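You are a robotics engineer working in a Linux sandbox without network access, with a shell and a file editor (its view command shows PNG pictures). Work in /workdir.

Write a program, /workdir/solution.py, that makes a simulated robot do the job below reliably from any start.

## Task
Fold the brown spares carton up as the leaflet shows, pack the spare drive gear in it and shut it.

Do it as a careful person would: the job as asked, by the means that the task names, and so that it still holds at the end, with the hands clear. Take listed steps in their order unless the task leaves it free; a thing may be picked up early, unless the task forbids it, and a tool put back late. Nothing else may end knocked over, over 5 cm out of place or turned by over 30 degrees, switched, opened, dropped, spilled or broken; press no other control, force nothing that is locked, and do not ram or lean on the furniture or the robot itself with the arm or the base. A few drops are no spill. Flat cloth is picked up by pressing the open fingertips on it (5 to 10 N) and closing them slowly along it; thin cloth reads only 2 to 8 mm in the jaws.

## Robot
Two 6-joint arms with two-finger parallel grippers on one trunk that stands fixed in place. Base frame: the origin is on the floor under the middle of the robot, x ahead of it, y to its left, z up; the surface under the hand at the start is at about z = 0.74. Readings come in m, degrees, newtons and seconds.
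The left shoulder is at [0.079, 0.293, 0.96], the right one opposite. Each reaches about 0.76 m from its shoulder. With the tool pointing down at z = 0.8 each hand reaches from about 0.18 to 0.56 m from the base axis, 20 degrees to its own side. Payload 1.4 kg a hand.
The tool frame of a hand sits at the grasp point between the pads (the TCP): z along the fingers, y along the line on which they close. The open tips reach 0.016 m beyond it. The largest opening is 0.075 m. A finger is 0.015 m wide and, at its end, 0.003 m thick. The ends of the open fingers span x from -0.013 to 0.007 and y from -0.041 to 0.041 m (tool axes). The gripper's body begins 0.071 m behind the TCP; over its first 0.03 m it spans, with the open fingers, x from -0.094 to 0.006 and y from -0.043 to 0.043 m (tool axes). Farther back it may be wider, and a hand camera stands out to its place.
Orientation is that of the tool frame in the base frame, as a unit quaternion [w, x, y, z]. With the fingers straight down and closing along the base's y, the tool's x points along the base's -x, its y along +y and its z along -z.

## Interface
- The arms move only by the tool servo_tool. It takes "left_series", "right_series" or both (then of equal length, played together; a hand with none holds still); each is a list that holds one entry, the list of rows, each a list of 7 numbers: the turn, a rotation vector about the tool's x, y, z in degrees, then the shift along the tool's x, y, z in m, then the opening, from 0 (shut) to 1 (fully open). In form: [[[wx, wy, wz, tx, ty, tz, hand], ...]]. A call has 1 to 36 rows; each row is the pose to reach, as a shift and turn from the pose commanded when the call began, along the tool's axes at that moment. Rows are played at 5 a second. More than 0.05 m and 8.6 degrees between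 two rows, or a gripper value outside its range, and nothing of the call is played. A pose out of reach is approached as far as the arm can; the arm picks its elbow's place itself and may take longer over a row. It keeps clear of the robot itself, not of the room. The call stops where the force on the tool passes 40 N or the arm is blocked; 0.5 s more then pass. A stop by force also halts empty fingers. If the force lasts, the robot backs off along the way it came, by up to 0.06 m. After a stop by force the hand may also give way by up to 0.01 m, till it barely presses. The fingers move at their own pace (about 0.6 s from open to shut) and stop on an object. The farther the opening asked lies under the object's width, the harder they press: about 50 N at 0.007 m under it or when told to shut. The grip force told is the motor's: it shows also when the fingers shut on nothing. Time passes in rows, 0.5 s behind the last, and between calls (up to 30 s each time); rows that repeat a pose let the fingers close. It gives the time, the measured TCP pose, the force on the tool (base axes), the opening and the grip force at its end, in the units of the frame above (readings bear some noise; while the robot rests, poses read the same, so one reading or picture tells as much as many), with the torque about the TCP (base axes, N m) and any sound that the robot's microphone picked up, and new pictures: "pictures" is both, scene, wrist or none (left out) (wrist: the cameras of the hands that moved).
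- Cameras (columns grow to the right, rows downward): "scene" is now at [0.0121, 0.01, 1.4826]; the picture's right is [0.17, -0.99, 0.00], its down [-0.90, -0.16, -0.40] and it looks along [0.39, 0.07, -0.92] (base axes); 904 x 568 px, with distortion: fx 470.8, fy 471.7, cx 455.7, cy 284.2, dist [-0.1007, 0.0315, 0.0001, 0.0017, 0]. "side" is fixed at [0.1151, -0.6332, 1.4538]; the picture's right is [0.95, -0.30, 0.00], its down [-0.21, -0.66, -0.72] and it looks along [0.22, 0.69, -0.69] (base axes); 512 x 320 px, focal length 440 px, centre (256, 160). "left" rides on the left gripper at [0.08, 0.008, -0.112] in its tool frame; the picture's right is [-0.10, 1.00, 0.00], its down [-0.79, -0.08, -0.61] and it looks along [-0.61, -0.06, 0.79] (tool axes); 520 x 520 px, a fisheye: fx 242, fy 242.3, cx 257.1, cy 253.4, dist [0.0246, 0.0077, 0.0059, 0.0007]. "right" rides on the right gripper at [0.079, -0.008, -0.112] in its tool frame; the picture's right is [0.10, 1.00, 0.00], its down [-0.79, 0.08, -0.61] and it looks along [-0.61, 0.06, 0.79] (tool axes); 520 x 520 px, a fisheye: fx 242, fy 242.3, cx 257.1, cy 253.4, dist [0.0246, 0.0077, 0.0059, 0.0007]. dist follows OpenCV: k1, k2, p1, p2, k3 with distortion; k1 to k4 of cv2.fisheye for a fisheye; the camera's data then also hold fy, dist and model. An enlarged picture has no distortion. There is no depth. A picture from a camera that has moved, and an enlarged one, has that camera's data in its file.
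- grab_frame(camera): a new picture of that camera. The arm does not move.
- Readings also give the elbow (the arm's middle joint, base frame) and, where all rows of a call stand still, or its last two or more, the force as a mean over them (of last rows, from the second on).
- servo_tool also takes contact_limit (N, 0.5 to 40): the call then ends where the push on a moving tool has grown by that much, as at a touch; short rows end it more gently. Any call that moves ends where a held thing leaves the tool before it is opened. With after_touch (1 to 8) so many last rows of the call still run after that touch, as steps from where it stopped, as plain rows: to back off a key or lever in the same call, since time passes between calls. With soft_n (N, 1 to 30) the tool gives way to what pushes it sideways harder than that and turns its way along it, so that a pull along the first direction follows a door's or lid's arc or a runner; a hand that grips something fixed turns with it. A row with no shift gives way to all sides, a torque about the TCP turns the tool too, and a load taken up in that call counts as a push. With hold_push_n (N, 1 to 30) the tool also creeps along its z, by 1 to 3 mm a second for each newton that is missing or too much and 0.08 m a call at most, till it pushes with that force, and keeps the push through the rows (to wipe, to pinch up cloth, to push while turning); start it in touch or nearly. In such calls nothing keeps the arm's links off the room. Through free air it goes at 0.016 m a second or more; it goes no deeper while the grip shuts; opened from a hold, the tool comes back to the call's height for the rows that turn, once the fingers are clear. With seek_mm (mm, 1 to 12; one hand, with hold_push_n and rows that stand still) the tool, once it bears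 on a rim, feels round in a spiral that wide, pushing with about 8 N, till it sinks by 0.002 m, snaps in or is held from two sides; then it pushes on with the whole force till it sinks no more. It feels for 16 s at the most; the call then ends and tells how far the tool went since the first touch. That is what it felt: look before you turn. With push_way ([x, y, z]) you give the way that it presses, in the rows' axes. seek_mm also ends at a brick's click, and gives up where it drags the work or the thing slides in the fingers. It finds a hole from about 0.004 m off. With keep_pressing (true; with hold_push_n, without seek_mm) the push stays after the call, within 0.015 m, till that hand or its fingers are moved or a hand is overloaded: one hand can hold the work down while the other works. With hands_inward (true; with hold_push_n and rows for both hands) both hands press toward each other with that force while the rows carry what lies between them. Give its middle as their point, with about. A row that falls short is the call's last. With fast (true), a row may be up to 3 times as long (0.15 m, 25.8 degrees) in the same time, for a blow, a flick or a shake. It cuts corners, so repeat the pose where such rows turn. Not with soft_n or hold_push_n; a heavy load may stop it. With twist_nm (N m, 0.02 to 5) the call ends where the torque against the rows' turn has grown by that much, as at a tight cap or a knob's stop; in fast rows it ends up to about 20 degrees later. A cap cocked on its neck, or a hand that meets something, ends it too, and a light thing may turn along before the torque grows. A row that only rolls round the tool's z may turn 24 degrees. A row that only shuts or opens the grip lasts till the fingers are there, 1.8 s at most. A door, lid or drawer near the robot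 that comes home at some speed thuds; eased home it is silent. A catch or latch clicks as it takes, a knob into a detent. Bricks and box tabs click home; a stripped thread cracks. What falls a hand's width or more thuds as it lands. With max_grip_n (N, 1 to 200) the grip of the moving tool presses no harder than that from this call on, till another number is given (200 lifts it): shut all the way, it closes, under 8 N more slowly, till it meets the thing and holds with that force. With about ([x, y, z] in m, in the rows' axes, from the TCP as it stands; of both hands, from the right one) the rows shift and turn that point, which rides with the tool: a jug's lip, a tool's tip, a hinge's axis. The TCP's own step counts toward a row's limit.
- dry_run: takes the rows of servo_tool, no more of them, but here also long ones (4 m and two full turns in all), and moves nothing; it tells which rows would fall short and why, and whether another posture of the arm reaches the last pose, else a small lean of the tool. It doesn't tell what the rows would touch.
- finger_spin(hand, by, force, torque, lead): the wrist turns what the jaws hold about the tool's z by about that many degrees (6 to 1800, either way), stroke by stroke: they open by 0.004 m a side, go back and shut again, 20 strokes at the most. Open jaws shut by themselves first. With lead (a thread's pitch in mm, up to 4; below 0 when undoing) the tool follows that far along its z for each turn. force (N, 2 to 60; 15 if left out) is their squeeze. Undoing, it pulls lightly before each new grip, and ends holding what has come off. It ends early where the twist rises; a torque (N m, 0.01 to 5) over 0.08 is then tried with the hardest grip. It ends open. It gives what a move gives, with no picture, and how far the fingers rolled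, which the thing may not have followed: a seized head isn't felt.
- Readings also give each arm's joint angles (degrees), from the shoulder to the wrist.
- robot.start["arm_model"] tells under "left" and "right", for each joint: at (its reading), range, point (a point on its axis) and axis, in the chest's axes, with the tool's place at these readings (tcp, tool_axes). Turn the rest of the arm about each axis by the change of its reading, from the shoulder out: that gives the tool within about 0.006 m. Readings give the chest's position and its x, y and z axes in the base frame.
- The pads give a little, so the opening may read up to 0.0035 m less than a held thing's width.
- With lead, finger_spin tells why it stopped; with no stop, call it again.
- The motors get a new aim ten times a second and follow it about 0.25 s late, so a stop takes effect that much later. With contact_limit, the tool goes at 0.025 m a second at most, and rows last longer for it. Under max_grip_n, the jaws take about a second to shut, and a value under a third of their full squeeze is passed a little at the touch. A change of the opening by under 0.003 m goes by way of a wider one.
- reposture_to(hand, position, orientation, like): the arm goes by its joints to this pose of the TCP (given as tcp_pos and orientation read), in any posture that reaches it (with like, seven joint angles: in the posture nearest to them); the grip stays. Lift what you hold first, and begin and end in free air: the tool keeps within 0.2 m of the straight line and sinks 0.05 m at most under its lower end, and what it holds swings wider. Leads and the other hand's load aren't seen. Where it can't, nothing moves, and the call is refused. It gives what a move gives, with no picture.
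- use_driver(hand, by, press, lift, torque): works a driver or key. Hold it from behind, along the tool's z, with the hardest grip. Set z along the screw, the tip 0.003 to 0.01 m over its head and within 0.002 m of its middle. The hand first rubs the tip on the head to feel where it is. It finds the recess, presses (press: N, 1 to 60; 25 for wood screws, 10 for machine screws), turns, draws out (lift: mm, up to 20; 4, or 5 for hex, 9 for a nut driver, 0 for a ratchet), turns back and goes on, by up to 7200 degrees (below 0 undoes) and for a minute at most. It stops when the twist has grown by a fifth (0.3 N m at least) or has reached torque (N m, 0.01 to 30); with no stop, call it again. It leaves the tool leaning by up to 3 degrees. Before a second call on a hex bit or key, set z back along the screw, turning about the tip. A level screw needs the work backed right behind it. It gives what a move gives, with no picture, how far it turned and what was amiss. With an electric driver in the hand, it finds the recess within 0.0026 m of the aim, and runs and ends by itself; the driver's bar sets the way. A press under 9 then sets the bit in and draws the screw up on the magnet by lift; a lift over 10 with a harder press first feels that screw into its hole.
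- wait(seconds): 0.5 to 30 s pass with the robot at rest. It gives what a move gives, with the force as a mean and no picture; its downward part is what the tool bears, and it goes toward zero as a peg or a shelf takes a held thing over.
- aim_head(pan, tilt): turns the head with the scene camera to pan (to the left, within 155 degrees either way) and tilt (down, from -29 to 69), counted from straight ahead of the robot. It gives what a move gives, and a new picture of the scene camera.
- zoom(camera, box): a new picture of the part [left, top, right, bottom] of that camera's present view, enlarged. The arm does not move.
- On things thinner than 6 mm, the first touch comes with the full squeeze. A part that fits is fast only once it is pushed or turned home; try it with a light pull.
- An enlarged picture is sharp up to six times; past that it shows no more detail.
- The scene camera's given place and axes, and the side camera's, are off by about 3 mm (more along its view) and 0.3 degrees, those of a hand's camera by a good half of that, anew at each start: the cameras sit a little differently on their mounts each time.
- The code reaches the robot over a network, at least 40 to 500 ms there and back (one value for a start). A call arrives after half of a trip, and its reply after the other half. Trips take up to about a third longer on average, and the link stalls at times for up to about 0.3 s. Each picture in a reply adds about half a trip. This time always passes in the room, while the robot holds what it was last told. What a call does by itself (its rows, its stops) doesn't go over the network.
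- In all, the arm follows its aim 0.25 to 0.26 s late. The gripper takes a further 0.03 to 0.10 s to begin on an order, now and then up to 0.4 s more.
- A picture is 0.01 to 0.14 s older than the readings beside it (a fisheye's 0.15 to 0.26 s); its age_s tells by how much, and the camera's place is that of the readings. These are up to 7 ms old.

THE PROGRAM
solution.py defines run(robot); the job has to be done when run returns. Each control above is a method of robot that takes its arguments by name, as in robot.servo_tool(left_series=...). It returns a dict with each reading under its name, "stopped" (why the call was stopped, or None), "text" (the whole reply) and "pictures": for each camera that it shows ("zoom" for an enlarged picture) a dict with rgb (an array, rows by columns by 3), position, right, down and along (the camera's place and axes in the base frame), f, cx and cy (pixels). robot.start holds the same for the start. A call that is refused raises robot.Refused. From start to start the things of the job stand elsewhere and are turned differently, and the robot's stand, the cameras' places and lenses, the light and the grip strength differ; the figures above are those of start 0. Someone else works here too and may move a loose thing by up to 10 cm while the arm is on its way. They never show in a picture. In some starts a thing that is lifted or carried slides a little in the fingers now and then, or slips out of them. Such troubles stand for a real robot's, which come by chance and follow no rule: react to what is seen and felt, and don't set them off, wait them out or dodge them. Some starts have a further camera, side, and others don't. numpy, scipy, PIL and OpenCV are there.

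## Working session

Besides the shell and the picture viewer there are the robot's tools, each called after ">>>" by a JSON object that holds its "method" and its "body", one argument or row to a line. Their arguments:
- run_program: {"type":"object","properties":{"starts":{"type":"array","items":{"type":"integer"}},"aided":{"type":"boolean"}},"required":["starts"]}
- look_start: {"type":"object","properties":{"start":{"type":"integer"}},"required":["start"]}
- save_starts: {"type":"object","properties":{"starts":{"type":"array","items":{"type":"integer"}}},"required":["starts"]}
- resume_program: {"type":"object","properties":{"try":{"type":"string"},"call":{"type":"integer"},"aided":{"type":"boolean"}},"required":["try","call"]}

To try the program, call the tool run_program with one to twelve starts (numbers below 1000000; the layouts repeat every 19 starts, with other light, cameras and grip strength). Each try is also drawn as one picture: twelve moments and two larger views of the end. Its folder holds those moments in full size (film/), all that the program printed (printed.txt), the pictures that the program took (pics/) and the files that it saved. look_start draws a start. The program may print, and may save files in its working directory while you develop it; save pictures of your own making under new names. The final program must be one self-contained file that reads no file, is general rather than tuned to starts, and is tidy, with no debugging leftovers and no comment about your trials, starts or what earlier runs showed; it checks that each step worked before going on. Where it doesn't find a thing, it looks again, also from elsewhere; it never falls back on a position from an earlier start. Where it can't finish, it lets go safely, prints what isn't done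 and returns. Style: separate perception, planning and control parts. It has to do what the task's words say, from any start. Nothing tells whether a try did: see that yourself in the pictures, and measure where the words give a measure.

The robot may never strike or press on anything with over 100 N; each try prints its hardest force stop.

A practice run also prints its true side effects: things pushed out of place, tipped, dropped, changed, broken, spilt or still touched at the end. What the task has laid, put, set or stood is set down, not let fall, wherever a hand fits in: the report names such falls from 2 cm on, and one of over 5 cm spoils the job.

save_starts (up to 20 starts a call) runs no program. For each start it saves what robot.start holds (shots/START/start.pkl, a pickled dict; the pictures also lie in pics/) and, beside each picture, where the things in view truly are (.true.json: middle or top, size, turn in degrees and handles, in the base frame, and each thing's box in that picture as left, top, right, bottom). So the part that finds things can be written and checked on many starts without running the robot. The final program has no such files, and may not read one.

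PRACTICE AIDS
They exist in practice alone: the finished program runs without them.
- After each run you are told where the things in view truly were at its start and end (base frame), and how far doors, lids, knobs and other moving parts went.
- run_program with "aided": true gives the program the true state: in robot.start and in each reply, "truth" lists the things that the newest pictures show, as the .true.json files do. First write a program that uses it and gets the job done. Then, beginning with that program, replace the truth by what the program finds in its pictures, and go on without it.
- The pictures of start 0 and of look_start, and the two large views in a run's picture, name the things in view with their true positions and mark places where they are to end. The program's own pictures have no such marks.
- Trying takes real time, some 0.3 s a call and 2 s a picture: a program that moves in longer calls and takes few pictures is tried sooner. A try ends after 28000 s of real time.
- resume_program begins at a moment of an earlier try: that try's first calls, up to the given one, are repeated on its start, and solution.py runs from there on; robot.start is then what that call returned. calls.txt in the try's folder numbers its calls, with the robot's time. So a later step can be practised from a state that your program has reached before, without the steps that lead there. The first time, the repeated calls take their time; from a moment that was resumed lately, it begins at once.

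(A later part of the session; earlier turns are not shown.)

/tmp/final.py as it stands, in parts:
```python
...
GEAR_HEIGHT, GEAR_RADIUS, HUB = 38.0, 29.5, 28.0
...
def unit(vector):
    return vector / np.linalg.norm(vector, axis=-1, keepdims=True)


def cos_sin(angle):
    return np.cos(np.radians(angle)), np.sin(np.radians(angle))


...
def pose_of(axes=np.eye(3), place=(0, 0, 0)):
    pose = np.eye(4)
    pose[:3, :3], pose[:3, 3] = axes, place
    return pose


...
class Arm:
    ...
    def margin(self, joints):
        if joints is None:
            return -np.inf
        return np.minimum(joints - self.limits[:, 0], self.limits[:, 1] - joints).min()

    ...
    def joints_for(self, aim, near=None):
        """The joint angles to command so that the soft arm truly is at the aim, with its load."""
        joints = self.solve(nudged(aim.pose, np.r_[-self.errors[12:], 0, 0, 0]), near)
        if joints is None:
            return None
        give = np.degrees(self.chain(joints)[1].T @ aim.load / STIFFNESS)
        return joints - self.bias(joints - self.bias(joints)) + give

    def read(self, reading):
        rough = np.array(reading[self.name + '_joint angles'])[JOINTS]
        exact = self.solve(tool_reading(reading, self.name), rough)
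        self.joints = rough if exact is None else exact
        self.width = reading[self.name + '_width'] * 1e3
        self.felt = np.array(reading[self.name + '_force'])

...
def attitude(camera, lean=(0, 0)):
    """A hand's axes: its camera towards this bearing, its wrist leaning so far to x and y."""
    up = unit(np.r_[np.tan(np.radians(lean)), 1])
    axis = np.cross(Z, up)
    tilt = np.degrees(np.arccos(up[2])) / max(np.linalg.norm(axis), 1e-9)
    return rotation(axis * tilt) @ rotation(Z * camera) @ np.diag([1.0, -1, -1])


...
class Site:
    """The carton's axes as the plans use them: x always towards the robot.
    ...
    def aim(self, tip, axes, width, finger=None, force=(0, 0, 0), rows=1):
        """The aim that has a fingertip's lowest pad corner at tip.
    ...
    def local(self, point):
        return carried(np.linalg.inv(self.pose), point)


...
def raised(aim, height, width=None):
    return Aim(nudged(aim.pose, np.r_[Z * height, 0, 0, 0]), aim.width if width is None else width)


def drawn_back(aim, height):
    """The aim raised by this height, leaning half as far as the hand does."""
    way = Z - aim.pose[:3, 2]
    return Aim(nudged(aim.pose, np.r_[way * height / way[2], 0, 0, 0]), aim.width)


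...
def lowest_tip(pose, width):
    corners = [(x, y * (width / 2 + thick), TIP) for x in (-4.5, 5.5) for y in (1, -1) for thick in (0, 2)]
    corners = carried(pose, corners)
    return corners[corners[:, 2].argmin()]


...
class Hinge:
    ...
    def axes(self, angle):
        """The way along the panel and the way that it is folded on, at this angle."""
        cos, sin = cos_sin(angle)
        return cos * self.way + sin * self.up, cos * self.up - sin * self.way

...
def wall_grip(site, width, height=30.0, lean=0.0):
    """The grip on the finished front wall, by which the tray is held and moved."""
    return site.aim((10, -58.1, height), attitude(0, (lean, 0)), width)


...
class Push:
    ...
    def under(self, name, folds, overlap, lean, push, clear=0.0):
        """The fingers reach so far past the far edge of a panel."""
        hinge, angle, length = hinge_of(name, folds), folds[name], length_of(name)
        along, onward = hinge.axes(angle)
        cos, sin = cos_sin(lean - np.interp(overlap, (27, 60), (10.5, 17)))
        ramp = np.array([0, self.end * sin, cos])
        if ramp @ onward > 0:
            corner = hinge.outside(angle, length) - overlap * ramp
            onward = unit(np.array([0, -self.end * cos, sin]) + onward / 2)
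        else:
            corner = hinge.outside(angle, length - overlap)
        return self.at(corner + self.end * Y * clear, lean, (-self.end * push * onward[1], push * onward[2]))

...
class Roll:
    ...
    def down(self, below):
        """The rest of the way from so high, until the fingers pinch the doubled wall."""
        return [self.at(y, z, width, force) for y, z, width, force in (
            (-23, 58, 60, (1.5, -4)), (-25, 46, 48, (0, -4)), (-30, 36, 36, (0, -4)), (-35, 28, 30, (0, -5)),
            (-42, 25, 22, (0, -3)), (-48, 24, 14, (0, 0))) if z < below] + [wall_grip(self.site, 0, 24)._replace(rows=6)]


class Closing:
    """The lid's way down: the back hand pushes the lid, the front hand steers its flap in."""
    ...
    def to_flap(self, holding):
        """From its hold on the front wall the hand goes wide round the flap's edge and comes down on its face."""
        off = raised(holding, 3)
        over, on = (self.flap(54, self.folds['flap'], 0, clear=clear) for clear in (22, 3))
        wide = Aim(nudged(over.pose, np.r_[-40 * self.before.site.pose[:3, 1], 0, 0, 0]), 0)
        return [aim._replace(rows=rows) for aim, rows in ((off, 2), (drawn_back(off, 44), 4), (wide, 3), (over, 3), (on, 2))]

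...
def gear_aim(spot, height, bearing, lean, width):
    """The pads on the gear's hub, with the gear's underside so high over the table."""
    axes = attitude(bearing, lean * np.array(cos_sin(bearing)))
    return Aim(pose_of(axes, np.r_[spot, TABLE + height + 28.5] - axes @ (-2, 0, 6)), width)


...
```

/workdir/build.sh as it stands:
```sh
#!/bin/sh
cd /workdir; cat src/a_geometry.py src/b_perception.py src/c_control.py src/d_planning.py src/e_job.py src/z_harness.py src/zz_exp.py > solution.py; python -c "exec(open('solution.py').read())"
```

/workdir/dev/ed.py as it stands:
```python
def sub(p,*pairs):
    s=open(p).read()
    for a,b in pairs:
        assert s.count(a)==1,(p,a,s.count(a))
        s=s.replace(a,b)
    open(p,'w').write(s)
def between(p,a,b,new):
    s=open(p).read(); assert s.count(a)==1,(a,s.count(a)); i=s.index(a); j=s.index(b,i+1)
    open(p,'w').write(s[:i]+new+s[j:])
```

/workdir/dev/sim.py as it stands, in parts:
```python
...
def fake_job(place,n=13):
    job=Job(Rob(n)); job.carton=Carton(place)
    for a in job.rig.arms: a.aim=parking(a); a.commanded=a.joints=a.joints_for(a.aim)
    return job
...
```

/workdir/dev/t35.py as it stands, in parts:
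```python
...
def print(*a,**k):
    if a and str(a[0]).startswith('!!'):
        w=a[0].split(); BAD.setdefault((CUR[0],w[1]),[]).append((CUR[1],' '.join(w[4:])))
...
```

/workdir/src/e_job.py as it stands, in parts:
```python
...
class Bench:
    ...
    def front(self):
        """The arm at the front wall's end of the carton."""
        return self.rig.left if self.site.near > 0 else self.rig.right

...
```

```bash
cd /workdir; sed -n '1368p;1403p;1440p;1591p' /tmp/final.py; grep -n "GEAR_RADIUS\|looking(" src/*.py dev/sim.py dev/t28.py; cat src/b_perception.py | head -420
```

```text
            (-42, 25, 22, (0, -3)), (-48, 24, 14, (0, 0))) if z < below] + [wall_grip(self.site, 0, 24)._replace(rows=6)]
        return [aim._replace(rows=rows) for aim, rows in ((off, 2), (drawn_back(off, 44), 4), (wide, 3), (over, 3), (on, 2))]
            ends = [gear_aim(at, height, way, lean, 55) for at, way in ((spot, bearing), (goal, 180)) for height in (0, 90)]
        path = [wall_grip(site, 0, height + lift) for site, lift in ((before, 1.5), (Site(goal), 1.5), (Site(goal), -2))]
src/a_geometry.py:23:GEAR_HEIGHT, GEAR_RADIUS, HUB = 38.0, 29.5, 28.0
src/d_planning.py:22:def looking(eye, target, bearing):
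# ================================================================ perception

def sampled(image, pixels):
    pixels = np.asarray(pixels, 'f')
    return cv2.remap(image, pixels[..., 0], pixels[..., 1], cv2.INTER_LINEAR)


def typical(image, mask, otherwise, percentile=50):
    return np.percentile(image[mask], percentile) if mask.sum() > 500 else otherwise


def camera_pose(picture):
    axes = np.array([picture['right'], picture['down'], picture['along']]).T
    return pose_of(Rotation.from_matrix(axes).as_matrix(), np.multiply(picture['position'], 1e3))


class View:
    """A picture with its lens, the camera's pose and the point that pose is corrected about."""

    def __init__(self, picture, pose, pivot, doubt):
        self.pose, self.pivot, self.doubt = pose, pivot, np.repeat(doubt, 3).astype(float)
        self.focal = np.array([picture['f'], picture.get('fy', picture['f'])])
        self.middle = np.array([picture['cx'], picture['cy']]) - .5
        self.lens = picture.get('dist')
        rgb = picture['rgb'].astype('f') + 4
        self.red = np.ascontiguousarray(rgb[..., 0])
        soft = cv2.GaussianBlur(rgb, (0, 0), .6)
        self.light = np.ascontiguousarray(soft[..., 0])
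        warmth = np.log(soft[..., 0] / soft[..., 2])
        warm = (warmth > .25) & (self.light > 70)
        card_warmth, self.card_light = typical(warmth, warm, .45), typical(self.light, warm, 170.0)
        lit = self.light > .32 * self.card_light
        beside = (cv2.dilate(warm.astype('u1'), np.ones((31, 31))) > 0) & lit & (warmth < card_warmth - .35)
        table_warmth = typical(warmth, beside, card_warmth - .7, 35)
        brown = (warmth - table_warmth) / (card_warmth - table_warmth)
        self.card = ((brown > .65) & (self.light > .25 * self.card_light)).astype('f')
        self.table = ((brown < .31) & lit).astype('f')
        shade = np.log(self.light)
        self.rough = cv2.GaussianBlur(np.abs(shade - cv2.GaussianBlur(shade, (0, 0), 2.5)), (0, 0), 1.5)

    def project(self, points):
        local = (points - self.pose[:3, 3]) @ self.pose[:3, :3]
        across, ahead, k = local[..., :2], local[..., 2:], self.lens
        if k is not None and len(k) == 4:
            radius = np.linalg.norm(across, axis=-1, keepdims=True) + 1e-9
            angle = np.arctan2(radius, ahead)
            flat = across / radius * angle * np.polyval([*k[::-1], 1], angle ** 2)
        else:
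            flat = across / np.maximum(ahead, 1)
            if k is not None:
                square = np.minimum((flat ** 2).sum(-1, keepdims=True), 3)
                skew = np.array([k[3], k[2]])
                flat = flat * (np.polyval([k[4], k[1], k[0], 1], square)
                               + 2 * (flat @ skew)[..., None]) + square * skew
        return flat * self.focal + self.middle

    def correct(self, step):
        self.pose = turn_about(self.pivot, step[3:], step[:3]) @ self.pose
        self.pivot = self.pivot + step[:3]


def first_hits(poses, eye, targets, skip):
    """How far along the way from the eye to each target (1 is there) card is first met."""
    nearest = np.full(len(targets), np.inf)
    for name, pose in poses.items():
        back = np.linalg.inv(pose)
        start, end = carried(back, eye), carried(back, targets)
        for face in (0, CARD):
            share = (face - start[2]) / (end[:, 2] - start[2] + 1e-9)
            hit = within(PANELS[name].outline, start + (end - start) * share[:, None])
            nearest = np.where(hit & (share > 0) & ~skip[name], np.minimum(nearest, share), nearest)
    return nearest


def clears_chest(eye, points):
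    """Whether the line of sight to each point passes the front of the robot's chest."""
    ahead, height = CHEST_EDGE
    share = np.clip((eye[2] - height) / np.maximum(eye[2] - points[:, 2], 1), 0, 1)
    return eye[0] + share * (points[:, 0] - eye[0]) > ahead


Edges = namedtuple('Edges', 'owner points pixels normals slope band on_card')


def visible_edges(carton, view, names=tuple(PANELS)):
    """The carton's cut edges that this view should show, and how each appears in it."""
    poses, eye = carton.panel_poses(), view.pose[:3, 3]
    owner, points, outward, depth = [], [], [], []
    for name in names:
        pose, (edge, normals) = poses[name], CUT_EDGES[name]
        facing = unit(eye - carried(pose, edge)) @ pose[:3, 2]
        front = facing[:, None] > 0
        keep = np.abs(facing) > .12
        owner += [list(PANELS).index(name)] * keep.sum()
        points.append(carried(pose, edge + front * Z * CARD)[keep])
        outward.append(normals[keep] @ pose[:3, :3].T)
        depth.append((np.where(front, -CARD, CARD) * pose[:3, 2])[keep])
    owner = np.array(owner, int)
    points, outward, depth = (np.concatenate(part) for part in (points, outward, depth))
    pixels = view.project(points)
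    along = view.project(points + np.cross(outward, depth) / CARD) - pixels
    normals = unit(along[:, ::-1] * (1, -1) + 1e-9)
    slope = np.stack([((view.project(points + axis) - pixels) * normals).sum(1)
                      for axis in (X, Y, Z)], 1)
    sign = np.sign((slope * outward).sum(1))[:, None]
    normals, slope = normals * sign, slope * sign
    band = np.maximum((slope * depth).sum(1), 0)
    own = {name: owner == i for i, name in enumerate(PANELS)}
    beside = points + depth * (band[:, None] > 0) + 4 * slope / (slope ** 2).sum(1)[:, None]
    distance = np.linalg.norm(points - eye, axis=1)
    behind = (first_hits(poses, eye, beside, own) - 1) * distance
    keep = (first_hits(poses, eye, points - outward, own) > 1 - 1 / distance) & (behind > 8)
    keep &= (np.isinf(behind) | (band > 1)) & clears_chest(eye, points)
    keep &= ((pixels > 8) & (pixels < np.array(view.red.shape[::-1]) - 8)).all(1)
    return Edges(*(part[keep] for part in
                   (owner, points, pixels, normals, slope, band, np.isfinite(behind))))


def edge_strength(view, edges, offsets):
    """How much each edge, moved outward by these pixels, looks like card ending there."""
    def at(image, extra):
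        moved = (offsets + np.reshape(extra, (-1, 1)))[..., None]
        return sampled(image, edges.pixels[:, None] + edges.normals[:, None] * moved)

    inside = (at(view.card, -1.5) + at(view.card, -3)) / 2
    beyond = np.where(edges.on_card[:, None], at(view.card, edges.band + 3),
                      (at(view.table, edges.band + 2.5) + at(view.table, edges.band + 4)) / 2)
    drop = (at(view.red, -1) - at(view.red, 1)) / (at(view.light, -2.5) + 20)
    return np.where(np.minimum(inside, beyond) > .7, drop, 0)


def edge_offsets(view, edges, reach):
    """How many pixels outward each edge truly lies, and whether it was found."""
    offsets = np.arange(-reach, reach + .1, .5)
    strength = edge_strength(view, edges, offsets)
    best = (strength * np.exp(-.35 * (offsets / reach) ** 2)).argmax(1)
    row, inner = np.arange(len(best)), np.clip(best, 1, len(offsets) - 2)
    before, peak, after = (strength[row, inner + i] for i in (-1, 0, 1))
    fine = np.clip((before - after) / np.minimum(before - 2 * peak + after, -1e-6), -1, 1) / 4
    return offsets[inner] + fine * (before * after > 0), (peak > .08) & (best == inner)


Fit = namedtuple('Fit', 'found expected information')


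def fit_carton(carton, views, place_doubt, fold_doubts=None, reach=12):
    """Move the carton, the named creases and the cameras, within their doubts, onto the edges seen."""
    fold_doubts = fold_doubts or {}
    first_view = 3 + len(fold_doubts)
    doubt = np.r_[place_doubt, list(fold_doubts.values()), np.ravel([v.doubt for v in views])] + 1e-4
    moved = np.zeros(len(doubt))
    moves_with = {name: np.array([name in lineage(other) for other in PANELS]) for name in fold_doubts}
    for reach in [reach] + [r for r in (30, 20, 12, 8, 5) if r <= reach] + [3, 3]:
        poses, rows, errors, seen = carton.panel_poses(), [], [], []
        for i, view in enumerate(views):
            edges = visible_edges(carton, view)
            if len(edges.owner) == 0:
                continue
            offsets, found = edge_offsets(view, edges, reach)

            def by_turn(point):
                return np.radians(np.cross(edges.points - point, edges.slope))

            block = np.zeros((len(offsets), len(doubt)))
            block[:, :2], block[:, 2] = edges.slope[:, :2], by_turn(carton.pose[:3, 3])[:, 2]
            for j, name in enumerate(fold_doubts):
                point, axis = carton.crease(name)
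                block[:, 3 + j] = (by_turn(carried(poses[name], point)) @ (poses[name][:3, :3] @ axis)
                                   * moves_with[name][edges.owner])
            block[:, first_view + 6 * i:][:, :6] = -np.c_[edges.slope, by_turn(view.pivot)]
            rows.append(block[found])
            errors.append(offsets[found])
            seen.append(np.c_[edges.owner, found])
        if not rows:
            return Fit(dict.fromkeys(PANELS, 0), dict.fromkeys(PANELS, 0), np.diag(0 * doubt))
        rows, errors, seen = np.concatenate(rows), np.concatenate(errors), np.concatenate(seen)
        step = np.zeros(len(doubt))
        for scale in [reach] + [reach / 4] * 5:
            weight = 1 / (1 + ((errors - rows @ step) / scale) ** 2) / max(1, reach / 5) ** 2
            information = (rows.T * weight) @ rows
            step = np.linalg.solve(information + np.diag(doubt ** -2),
                                   (rows.T * weight) @ errors - moved / doubt ** 2)
        moved += step
        carton.place += step[:3]
        for j, name in enumerate(fold_doubts):
            carton.folds[name] += step[3 + j]
        for i, view in enumerate(views):
            view.correct(step[first_view + 6 * i:][:6])
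    matched = seen[seen[:, 1] > 0, 0][np.abs(errors - rows @ step) < 1.5]
    return Fit({name: int((matched == i).sum()) for i, name in enumerate(PANELS)},
               {name: int((seen[:, 0] == i).sum()) for i, name in enumerate(PANELS)}, information)


def table_grid(step, height=0.0, x=(100, 760), y=(-660, 560)):
    xs, ys = np.meshgrid(np.arange(*x, step), np.arange(*y, step))
    return np.stack([xs, ys, 0 * xs + TABLE + height], -1)


def silhouette(carton, to_pixels, shape):
    mask = np.zeros(shape, 'f')
    for name, pose in carton.panel_poses().items():
        corners = np.concatenate([np.insert(PANELS[name].outline, 2, face, 1) for face in (0, CARD)])
        hull = cv2.convexHull(np.round(to_pixels(carried(pose, corners))).astype(np.int32))
        cv2.fillConvexPoly(mask, hull, 1)
    return mask


def search_place(carton, view, yaws, step=4.0):
    """Put the carton, folded as it is, where it best covers the card seen; the share that it covers."""
    grid = table_grid(step, CARD)
    pixels, eye, half = view.project(grid), view.pose[:3, 3], int(310 / step)
    card, table = (np.pad(sampled(mask, pixels), half) for mask in (view.card, view.table))

    def shadow(points):
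        fall = (points - eye) * (TABLE + CARD - eye[2]) / (points[:, 2:] - eye[2])
        return ((eye + fall)[:, :2] - carton.place[:2]) / step + half

    best = (-np.inf, None, 0)
    for yaw in yaws:
        shape = silhouette(Carton((*carton.place[:2], yaw), carton.folds), shadow, (2 * half + 1,) * 2)
        rim = cv2.dilate(shape, np.ones((9, 9))) - shape
        score = cv2.matchTemplate(card - table, shape - rim, cv2.TM_CCORR)
        row, column = np.unravel_index(score.argmax(), score.shape)
        if score[row, column] > best[0]:
            covered = (card[row:, column:][:len(shape), :len(shape)] * shape).sum() / shape.sum()
            best = (score[row, column], (*grid[row, column, :2], yaw), covered)
    carton.place = np.array(best[1])
    return best[2]


def find_carton(carton, view, yaws):
    """The carton, folded as it is, wherever this view shows it; None if it does not."""
    found = carton.copy()
    if search_place(found, view, yaws) < .35:
        return None
    fit_carton(found, [view], (20, 20, 5), reach=8)
    return found


def misfit(carton, view):
    """The area (mm2) over which the carton covers bare table, or card near it lies uncovered."""
    card, table = view.card[::2, ::2], view.table[::2, ::2]
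    shape = silhouette(carton, lambda points: view.project(points) / 2, card.shape)
    scale = 2 * np.linalg.norm(carton.pose[:3, 3] - view.pose[:3, 3]) / view.focal[0]
    return (shape * table + (1 - shape) * card).sum() * scale ** 2


def flutes(carton, view, names):
    """For points on the cut edges that face the camera, how clearly (-1 to 1) corrugation shows there."""
    poses, eye, marks = carton.panel_poses(), view.pose[:3, 3], [np.zeros(0)]
    for name in names:
        points, normals = CUT_EDGES[name]
        points = carried(poses[name], points + Z * CARD / 2)
        points = points[(unit(eye - points) * (normals @ poses[name][:3, :3].T)).sum(1) > .8]
        own = {other: np.full(len(points), other == name) for other in PANELS}
        points = points[first_hits(poses, eye, points, own) > .995]
        if len(points):
            marks.append(np.clip(sampled(view.rough, view.project(points)[None])[0] / .05 - 1, -1, 1))
    return np.concatenate(marks)


def evidence(carton, view, names=tuple(PANELS), reach=2):
    """How well the picture bears these panels out, and the share of their edges that it shows."""
    edges = visible_edges(carton, view, names)
    found = np.zeros(0, bool)
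    if len(edges.owner):
        found = edge_strength(view, edges, np.arange(-reach, reach + .1)).max(1) > .08
    return (found.sum() - (~found).sum() / 2 + 1.5 * flutes(carton, view, names).sum() - misfit(carton, view) / 60,
            found.sum() / max(len(found), 1))


def search_fold(carton, view, name):
    """Set a crease to the angle at which the panels on it show best."""
    names = [other for other in PANELS if name in lineage(other)]
    angles, scores = np.arange(-20 if name == 'flap' else -10, 101, 4.0), []
    for angle in angles:
        carton.folds[name] = angle
        scores.append(evidence(carton, view, names, 5)[0])
    carton.folds[name] = angles[np.argmax(scores)]


Match = namedtuple('Match', 'score share carton')


def track_carton(carton, view, loose):
    """The carton as this view shows it, with the evidence for it.

    The loose creases are sought both near where they are expected and over all their angles.
    """
    def fitted(guess):
        fit_carton(guess, [view], (8, 8, 3), dict.fromkeys(loose, 10), reach=20)
        return Match(*evidence(guess, view), guess)

    best = fitted(carton.copy())
    for guess in (best.carton.copy(), Carton(best.carton.place, carton.folds)):
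        before = dict(guess.folds)
        for name in loose:
            search_fold(guess, view, name)
        if all(abs(guess.folds[name] - before[name]) < 7 for name in loose):
            break
        searched = fitted(guess)
        if searched.score > best.score + 3:
            best = searched
    return best


FINGERTIPS = np.array([(5.4, -39.2, 15.5), (5.4, 39.2, 15.5)])


def camera_shift(view, green):
    """How far a hand's camera sits from its drawn place, by where it sees the open fingertips.

    The view has the camera's drawn pose in the tool's axes; green is the brightest
    that each pixel has been, so that only the fingers are dark in it.
    """
    fine = np.arange(-10, 10, .25)
    pixels = view.project(FINGERTIPS)
    for pixel in pixels:
        patch = sampled(green, pixel + np.stack(np.meshgrid(fine, fine), -1))
        finger, ground = np.percentile(patch[-8:], 15), np.median(patch[:16])
        dark = patch < (finger + ground) / 2
        top = np.argmax(dark.sum(1) >= 6)
        if ground < 1.3 * finger or not 8 < top < 68:
            return np.zeros(3)
        pixel += fine[np.nonzero(dark[top:top + 8])[1]].mean(), fine[top]
    return least_squares(lambda shift: (view.project(FINGERTIPS - shift) - pixels).ravel(), np.zeros(3)).x


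def ring_mean(image, inner, outer):
    span = np.arange(-np.ceil(outer), np.ceil(outer) + 1)
    radius = np.hypot(*np.meshgrid(span, span))
    kernel = np.clip(outer + .5 - radius, 0, 1) * np.clip(radius - inner + .5 + (inner == 0), 0, 1)
    return cv2.filter2D(image, -1, (kernel / kernel.sum()).astype('f'))


def search_gear(view, x, y, floor=0.0, step=1.5):
    """Where in these bounds the gear stands: a dark bore in a light hub, on a disc with a dark rim."""
    def shade(points):
        return np.log(sampled(view.light, view.project(points)) + 8)

    grid = table_grid(step, floor + GEAR_HEIGHT, x, y)
    top = shade(grid)
    contrast = ring_mean(top, 9 / step, 12.5 / step) - ring_mean(top, 0, 6.5 / step)
    peaks = (contrast == cv2.dilate(contrast, np.ones((9, 9)))) & (contrast > .35)
    if not peaks.any():
        return None
    middles = grid[peaks]
    around = np.c_[np.transpose(cos_sin(np.arange(0, 360, 7.5))), np.zeros(48)]

    def sectors(radii, depth=0):
        rings = [shade(middles[:, None] + around * radius - Z * depth) for radius in radii]
        return np.mean(rings, 0).reshape(-1, 12, 4).mean(2)

    bore, hub = sectors((0, 2, 4)).mean(1), sectors((10, 11.5))
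    disc, rim = sectors((20, 22.5), 25), sectors((28, 30), 29)
    score = np.minimum(np.minimum(hub.min(1), np.percentile(disc, 20, 1)) - bore - .2,
                       2 * np.percentile(disc - rim, 30, 1))
    return middles[score.argmax(), :2] if score.max() > .15 else None
```

```bash
cd /workdir; cat > /tmp/e3.py <<'EOF'
exec(open('/workdir/dev/ed.py').read())
sub('src/a_geometry.py', ("GEAR_HEIGHT, GEAR_RADIUS, HUB = 38.0, 29.5, 28.0", "GEAR_HEIGHT, HUB = 38.0, 28.0"))
sub('src/d_planning.py',
('''def looking(eye, target, bearing):
    """The pose of a camera at eye that looks at target, the picture's top towards bearing."""
    along = unit(target - eye)
    right = unit(np.cross(along, np.r_[cos_sin(bearing), 0]))
    return pose_of(np.c_[right, np.cross(along, right), along], eye)


''', ''),
("""        along, onward = hinge.axes(angle)
        cos, sin = cos_sin(lean - np""", """        onward = hinge.axes(angle)[1]
        cos, sin = cos_sin(lean - np"""),
("""        return [self.at(y, z, width, force) for y, z, width, force in (
            (-23, 58, 60, (1.5, -4)), (-25, 46, 48, (0, -4)), (-30, 36, 36, (0, -4)), (-35, 28, 30, (0, -5)),
            (-42, 25, 22, (0, -3)), (-48, 24, 14, (0, 0))) if z < below] + [wall_grip(self.site, 0, 24)._replace(rows=6)]
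""", """        steps = ((-23, 58, 60, (1.5, -4)), (-25, 46, 48, (0, -4)), (-30, 36, 36, (0, -4)), (-35, 28, 30, (0, -5)),
                 (-42, 25, 22, (0, -3)), (-48, 24, 14, (0, 0)))
        path = [self.at(y, z, width, force) for y, z, width, force in steps if z < below]
        return path + [wall_grip(self.site, 0, 24)._replace(rows=6)]
"""),
("""        return [aim._replace(rows=rows) for aim, rows in ((off, 2), (drawn_back(off, 44), 4), (wide, 3), (over, 3), (on, 2))]
""", """        path = [off, drawn_back(off, 44), wide, over, on]
        return [aim._replace(rows=rows) for aim, rows in zip(path, (2, 4, 3, 3, 2))]
"""),
("""            ends = [gear_aim(at, height, way, lean, 55) for at, way in ((spot, bearing), (goal, 180)) for height in (0, 90)]
""", """            ends = [gear_aim(at, height, way, lean, 55)
                    for at, way in ((spot, bearing), (goal, 180)) for height in (0, 90)]
"""))
sub('src/e_job.py',
("""        path = [wall_grip(site, 0, height + lift) for site, lift in ((before, 1.5), (Site(goal), 1.5), (Site(goal), -2))]
""", """        path = [wall_grip(site, 0, height + lift)
                for site, lift in ((before, 1.5), (Site(goal), 1.5), (Site(goal), -2))]
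"""))
EOF
python3 /tmp/e3.py; ./build.sh; python3 dev/t28.py 2>&1 | tail -26
cat > /tmp/t50.py <<'EOF'
exec(open('/workdir/dev/sim.py').read())
for yaw in (180,0):
    job=fake_job([340,20,yaw]); site=job.site
    c=Closing(site,{'back wall':34,'lid':4,'flap':65})
    h=site.aim((10,-58,58.1),attitude(0,(0,-45)),0)
    for a in c.to_flap(h): print(yaw,site.local(lowest_tip(a.pose,0)).round(1), a.rows, job.front.margin(job.front.joints_for(a)).round(1))
EOF
python3 /tmp/t50.py; python3 final.py; cp -r src src_056
```

```text
!! work:847 rows 2 gap 16(5, 6) body 231 far 398 margin 41 l4
!! work:847 rows 2 gap 18(5, 6) body 231 far 400 margin 42 l4
!! withdraw:872 rows 5 gap 19(5, 1) body 232 far 397 margin 50 r3
178 raising the back wall
178 folding the wings in
178 folding the flap in
!! fold_flap:1916 rows 14 gap 19(5, 6) body 231 far 390 margin 40 r5
!! fold_flap:1918 rows 12 gap 19(5, 6) body 200 far 375 margin 40 r5
178 packing the gear
178 shutting the lid
2 raising the far side
2 raising the near side
2 folding the front ears in
2 folding the back ears in
2 raising the front wall and rolling it over
!! roll_front_wall:1825 rows 44 gap 17(1, 0) body 228 far 411 margin 35 r5
!! work:847 rows 2 gap 19(1, 0) body 224 far 387 margin 40 r4
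!! withdraw:872 rows 5 gap 20(5, 5) body 225 far 390 margin 50 l3
!! roll_front_wall:1825 rows 22 gap 9(1, 0) body 235 far 405 margin 40 r4
!! withdraw:872 rows 5 gap 19(1, 5) body 232 far 397 margin 50 l3
2 raising the back wall
2 folding the wings in
2 folding the flap in
2 packing the gear
!! move_gear:1961 rows 36 gap 333(5, 0) body 238 far 552 margin 5 l4
2 shutting the lid
180 [  5.  -59.4  59.7] 2 45.3
180 [  5.  -77.6 103.7] 4 44.5
180 [   5.  -103.2  129.9] 3 43.7
180 [  5.  -63.2 129.9] 3 45.2
180 [  5.  -54.  113.2] 2 45.6
0 [  5.  -59.4  59.7] 2 47.4
0 [  5.  -77.6 103.7] 4 46.4
0 [   5.  -103.2  129.9] 3 45.2
0 [  5.  -63.2 129.9] 3 47.2
0 [  5.  -54.  113.2] 2 47.7
UNDEFINED set()
2017 lines
```

```bash
cd /workdir; cat > /tmp/e4.py <<'EOF'
exec(open('/workdir/dev/ed.py').read())
sub('src/d_planning.py',
("""        off = raised(holding, 3)
        over, on""", """        over, on"""),
("""        path = [off, drawn_back(off, 44), wide, over, on]
        return [aim._replace(rows=rows) for aim, rows in zip(path, (2, 4, 3, 3, 2))]
""", """        path = [raised(holding, 3), raised(holding, 12), raised(wide, -42), wide, over, on]
        return [aim._replace(rows=rows) for aim, rows in zip(path, (2, 1, 3, 3, 3, 2))]
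"""))
EOF
python3 /tmp/e4.py; ./build.sh; python3 /tmp/t50.py; python3 dev/t28.py 2>&1 | grep -A3 shutting; python3 final.py; rm -rf src_056; cp -r src src_056; cp solution.py final_056.py
```

```text
180 [  5.  -59.4  59.7] 2 45.3
180 [  5.  -59.4  68.7] 1 45.3
180 [   5.  -103.2   87.9] 3 43.7
180 [   5.  -103.2  129.9] 3 43.7
180 [  5.  -63.2 129.9] 3 45.2
180 [  5.  -54.  113.2] 2 45.6
0 [  5.  -59.4  59.7] 2 47.4
0 [  5.  -59.4  68.7] 1 47.4
0 [   5.  -103.2   87.9] 3 45.2
0 [   5.  -103.2  129.9] 3 45.2
0 [  5.  -63.2 129.9] 3 47.2
0 [  5.  -54.  113.2] 2 47.7
178 shutting the lid
2 raising the far side
2 raising the near side
2 folding the front ears in
--
2 shutting the lid
UNDEFINED set()
2016 lines
```

```bash
cd /workdir; cat > /tmp/e5.py <<'EOF'
exec(open('/workdir/dev/ed.py').read())
sub('src/d_planning.py',
("""        path = [raised(holding, 3), raised(holding, 12), raised(wide, -42), wide, over, on]
        return [aim._replace(rows=rows) for aim, rows in zip(path, (2, 1, 3, 3, 3, 2))]
""", """        path = [raised(holding, 5), raised(wide, -38), wide, over, on]
        return [aim._replace(rows=rows) for aim, rows in zip(path, (3, 4, 3, 3, 2))]
"""))
EOF
python3 /tmp/e5.py; ./build.sh; python3 /tmp/t50.py | head -5; python3 final.py; rm -rf src_056; cp -r src src_056; cp solution.py final_056.py; ls runs | sed 's/.*start//' | sort -n | uniq | tr '\n' ' '
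```

```text
180 [  5.  -59.4  61.7] 3 45.3
180 [   5.  -103.2   91.9] 4 43.7
180 [   5.  -103.2  129.9] 3 43.7
180 [  5.  -63.2 129.9] 3 45.2
180 [  5.  -54.  113.2] 2 45.6
UNDEFINED set()
2016 lines
0 1 2 3 4 5 6 7 8 9 10 11 13 15 16 17 18 
```

>>> {"method": "run_program", "body": {
  "starts": [1008,1009,1010,1013,1016,1018,1019,1020,1021,1022,1023,1024],
  "aided": false
}}

```text
start 1008: the program ran to its end; ended at 897 s after 365 calls; force stops 0; side effects: none; picture: runs/056_start1008/film.png
truly, at the start (base frame, m): brown spares carton middle [0.362, -0.127, 0.741], turned 160.0 degrees; spare drive gear middle [0.391, 0.116, 0.759], turned 18.0 degrees; brown spares carton inside top [0.361, -0.129, 0.743], turned 160.0 degrees; brown spares carton back wall middle [0.331, -0.211, 0.741], turned to -0.0 degrees (shut 90.0, open 0.0); brown spares carton right front ear middle [0.295, -0.009, 0.741], turned to -0.0 degrees (shut 90.0, open 0.0); brown spares carton lid middle [0.301, -0.29, 0.741], turned to -0.0 degrees (shut 90.0, open 0.0); brown spares carton left back ear middle [0.429, -0.246, 0.741], turned to 0.0 degrees (shut 90.0, open 0.0); brown spares carton inner wall middle [0.415, 0.014, 0.741], turned to -0.0 degrees (shut 90.0, open 0.0); brown spares carton right back ear middle [0.234, -0.173, 0.741], turned to 0.0 degrees (shut 90.0, open 0.0); brown spares carton wall top middle [0.404, -0.015, 0.741], turned to -0.0 degrees (shut 90.0, open 0.0); brown spares carton left lid wing middle [0.387, -0.325, 0.741], turned to 0.0 degrees (shut 90.0, open 0.0); brown spares carton left side middle [0.46, -0.164, 0.741], turned to -0.0 degrees (shut 90.0, open 0.0); brown spares carton front wall middle [0.393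, -0.044, 0.741], turned to -0.0 degrees (shut 90.0, open 0.0); brown spares carton right lid wing middle [0.214, -0.26, 0.741], turned to 0.0 degrees (shut 90.0, open 0.0); brown spares carton right side middle [0.264, -0.091, 0.741], turned to -0.0 degrees (shut 90.0, open 0.0); brown spares carton lid flap middle [0.274, -0.364, 0.741], turned to -0.0 degrees (shut 90.0, open 0.0)
truly, at the end (base frame, m): brown spares carton middle [0.34, 0.028, 0.741], turned -178.0 degrees; spare drive gear middle [0.345, 0.022, 0.762], turned 42.0 degrees; brown spares carton inside top [0.34, 0.026, 0.743], turned -178.0 degrees; brown spares carton wall top middle [0.339, 0.086, 0.796], turned to 91.9 degrees (shut 90.0, open 0.0); brown spares carton right front ear middle [0.291, 0.085, 0.769], turned to 89.6 degrees (shut 90.0, open 0.0); brown spares carton front wall middle [0.338, 0.089, 0.769], turned to 89.5 degrees (shut 90.0, open 0.0); brown spares carton inner wall middle [0.339, 0.083, 0.769], turned to 88.4 degrees (shut 90.0, open 0.0); brown spares carton lid flap middle [0.339, 0.078, 0.773], turned to 86.2 degrees (shut 90.0, open 0.0); brown spares carton left front ear middle [0.386, 0.087, 0.769], turned to 89.6 degrees (shut 90.0, open 0.0); brown spares carton right back ear middle [0.295, -0.032, 0.769], turned to 89.5 degrees (shut 90.0, open 0.0); brown spares carton back wall middle [0.342, -0.035, 0.769], turned to 87.7 degrees (shut 90.0, open 0.0); brown spares carton right side middle [0.264, 0.025, 0.769], turned to 89.4 degrees (shut 90.0, open 0.0); brown spares carton right lid wing middle [0.268, 0.021, 0.776], turned to 88.9 degrees (shut 90.0, open 0.0); brown spares carton lid middle [0.341, 0.02, 0.796], turned to 92.5 degrees (shut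 90.0, open 0.0); brown spares carton left back ear middle [0.389, -0.029, 0.769], turned to 89.5 degrees (shut 90.0, open 0.0)
truly, parts that move: brown spares carton back wall turns from 90 (shut) to 0 (open) degrees: -0 at the start, -1.5 to 90.5 on the way, 87.7 at the end; brown spares carton right front ear turns from 90 (shut) to 0 (open) degrees: -0 at the start, -16.7 to 145 on the way, 89.6 at the end; brown spares carton lid turns from 90 (shut) to 0 (open) degrees: -0 at the start, -0.2 to 92.5 on the way, 92.5 at the end; brown spares carton left back ear turns from 90 (shut) to 0 (open) degrees: 0 at the start, -7.1 to 145.1 on the way, 89.5 at the end; brown spares carton inner wall turns from 90 (shut) to 0 (open) degrees: -0 at the start, -0 to 122.6 on the way, 88.4 at the end; brown spares carton right back ear turns from 90 (shut) to 0 (open) degrees: 0 at the start, -16.6 to 145.7 on the way, 89.5 at the end; brown spares carton wall top turns from 90 (shut) to 0 (open) degrees: -0 at the start, -1.3 to 92.1 on the way, 91.9 at the end; brown spares carton left lid wing turns from 90 (shut) to 0 (open) degrees: 0 at the start, 0 to 150.1 on the way, 88.5 at the end
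The carton is folded, the gear is packed and the lid is shut.

start 1009: the program ran to its end; ended at 1002 s after 383 calls; force stops 0; side effects: none; picture: runs/056_start1009/film.png
truly, at the start (base frame, m): brown spares carton middle [0.419, -0.18, 0.741], turned 171.0 degrees; spare drive gear middle [0.409, 0.095, 0.759], turned -60.0 degrees; brown spares carton inside top [0.419, -0.181, 0.743], turned 171.0 degrees; brown spares carton right side middle [0.316, -0.163, 0.741], turned to -0.0 degrees (shut 90.0, open 0.0); brown spares carton right back ear middle [0.303, -0.25, 0.741], turned to 0.0 degrees (shut 90.0, open 0.0); brown spares carton back wall middle [0.405, -0.268, 0.741], turned to -0.0 degrees (shut 90.0, open 0.0); brown spares carton right front ear middle [0.33, -0.077, 0.741], turned to -0.0 degrees (shut 90.0, open 0.0); brown spares carton right lid wing middle [0.301, -0.339, 0.741], turned to 0.0 degrees (shut 90.0, open 0.0); brown spares carton front wall middle [0.433, -0.091, 0.741], turned to -0.0 degrees (shut 90.0, open 0.0); brown spares carton lid middle [0.392, -0.351, 0.741], turned to -0.0 degrees (shut 90.0, open 0.0); brown spares carton inner wall middle [0.443, -0.031, 0.741], turned to -0.0 degrees (shut 90.0, open 0.0); brown spares carton wall top middle [0.438, -0.061, 0.741], turned to -0.0 degrees (shut 90.0, open 0.0); brown spares carton left side middle [0.522, -0.196, 0.741], turned to -0.0 degrees (shut 90.0, open 0.0); brown spares carton left back ear middle [0.508, -0.282, 0.741], turned to 0.0 degrees (shut 90.0, open 0.0); brown spares carton left lid wing middle [0.482, -0.368, 0.741], turned to 0.0 degrees (shut 90.0, open 0.0); brown spares carton left front ear middle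 [0.536, -0.109, 0.741], turned to -0.0 degrees (shut 90.0, open 0.0)
truly, at the end (base frame, m): brown spares carton middle [0.342, 0.023, 0.741], turned -179.0 degrees; spare drive gear middle [0.349, 0.021, 0.762], turned -32.0 degrees; brown spares carton wall top middle [0.341, 0.082, 0.796], turned to 90.4 degrees (shut 90.0, open 0.0); brown spares carton right front ear middle [0.294, 0.081, 0.769], turned to 89.6 degrees (shut 90.0, open 0.0); brown spares carton front wall middle [0.341, 0.085, 0.769], turned to 89.5 degrees (shut 90.0, open 0.0); brown spares carton inner wall middle [0.341, 0.078, 0.769], turned to 90.0 degrees (shut 90.0, open 0.0); brown spares carton lid flap middle [0.342, 0.074, 0.773], turned to 86.1 degrees (shut 90.0, open 0.0); brown spares carton left front ear middle [0.389, 0.082, 0.769], turned to 89.6 degrees (shut 90.0, open 0.0); brown spares carton right back ear middle [0.295, -0.036, 0.769], turned to 89.5 degrees (shut 90.0, open 0.0); brown spares carton back wall middle [0.343, -0.04, 0.769], turned to 87.7 degrees (shut 90.0, open 0.0); brown spares carton right side middle [0.265, 0.022, 0.769], turned to 89.4 degrees (shut 90.0, open 0.0); brown spares carton right lid wing middle [0.27, 0.018, 0.776], turned to 89.4 degrees (shut 90.0, open 0.0); brown spares carton left back ear middle [0.39, -0.035, 0.769], turned to 89.5 degrees (shut 90.0, open 0.0); brown spares carton lid middle [0.342, 0.016, 0.796], turned to 92.5 degrees (shut 90.0, open 0.0)
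truly, parts that move: brown spares carton right side turns from 90 (shut) to 0 (open) degrees: -0 at the start, -0 to 143.2 on the way, 89.4 at the end; brown spares carton right back ear turns from 90 (shut) to 0 (open) degrees: 0 at the start, -19 to 145.6 on the way, 89.5 at the end; brown spares carton back wall turns from 90 (shut) to 0 (open) degrees: -0 at the start, -1.9 to 90.4 on the way, 87.7 at the end; brown spares carton right front ear turns from 90 (shut) to 0 (open) degrees: -0 at the start, -19 to 145.3 on the way, 89.6 at the end; brown spares carton right lid wing turns from 90 (shut) to 0 (open) degrees: 0 at the start, -3.5 to 151.4 on the way, 89.4 at the end; brown spares carton front wall turns from 90 (shut) to 0 (open) degrees: -0 at the start, -1.9 to 90.5 on the way, 89.5 at the end; brown spares carton lid turns from 90 (shut) to 0 (open) degrees: -0 at the start, -0.4 to 93 on the way, 92.5 at the end; brown spares carton inner wall turns from 90 (shut) to 0 (open) degrees: -0 at the start, -0 to 125 on the way, 90 at the end
The carton is folded, the gear is packed and the lid is shut.

start 1010: the program ran to its end; ended at 1018 s after 406 calls; force stops 0; side effects: none; picture: runs/056_start1010/film.png
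truly, at the start (base frame, m): brown spares carton middle [0.375, -0.249, 0.741], turned 142.0 degrees; spare drive gear middle [0.483, -0.01, 0.759], turned 154.0 degrees; brown spares carton inside top [0.374, -0.25, 0.743], turned 142.0 degrees; brown spares carton lid middle [0.269, -0.386, 0.741], turned to -0.0 degrees (shut 90.0, open 0.0); brown spares carton back wall middle [0.321, -0.319, 0.741], turned to -0.0 degrees (shut 90.0, open 0.0); brown spares carton right lid wing middle [0.195, -0.332, 0.741], turned to 0.0 degrees (shut 90.0, open 0.0); brown spares carton left lid wing middle [0.341, -0.444, 0.741], turned to 0.0 degrees (shut 90.0, open 0.0); brown spares carton lid flap middle [0.221, -0.448, 0.741], turned to -0.0 degrees (shut 90.0, open 0.0); brown spares carton right back ear middle [0.24, -0.254, 0.741], turned to 0.0 degrees (shut 90.0, open 0.0); brown spares carton left back ear middle [0.404, -0.381, 0.741], turned to 0.0 degrees (shut 90.0, open 0.0); brown spares carton right side middle [0.293, -0.185, 0.741], turned to -0.0 degrees (shut 90.0, open 0.0); brown spares carton left side middle [0.458, -0.312, 0.741], turned to -0.0 degrees (shut 90.0, open 0.0); brown spares carton front wall middle [0.43, -0.178, 0.741], turned to -0.0 degrees (shut 90.0, open 0.0); brown spares carton right front ear middle [0.347, -0.116, 0.741], turned to -0.0 degrees (shut 90.0, open 0.0); brown spares carton left front ear middle [0.511, -0.243, 0.741], turned to -0.0 degrees (shut 90.0, open 0.0); brown spares carton wall top middle [0.449, -0.153, 0.741], turned to -0.0 degrees (shut 90.0, open 0.0)
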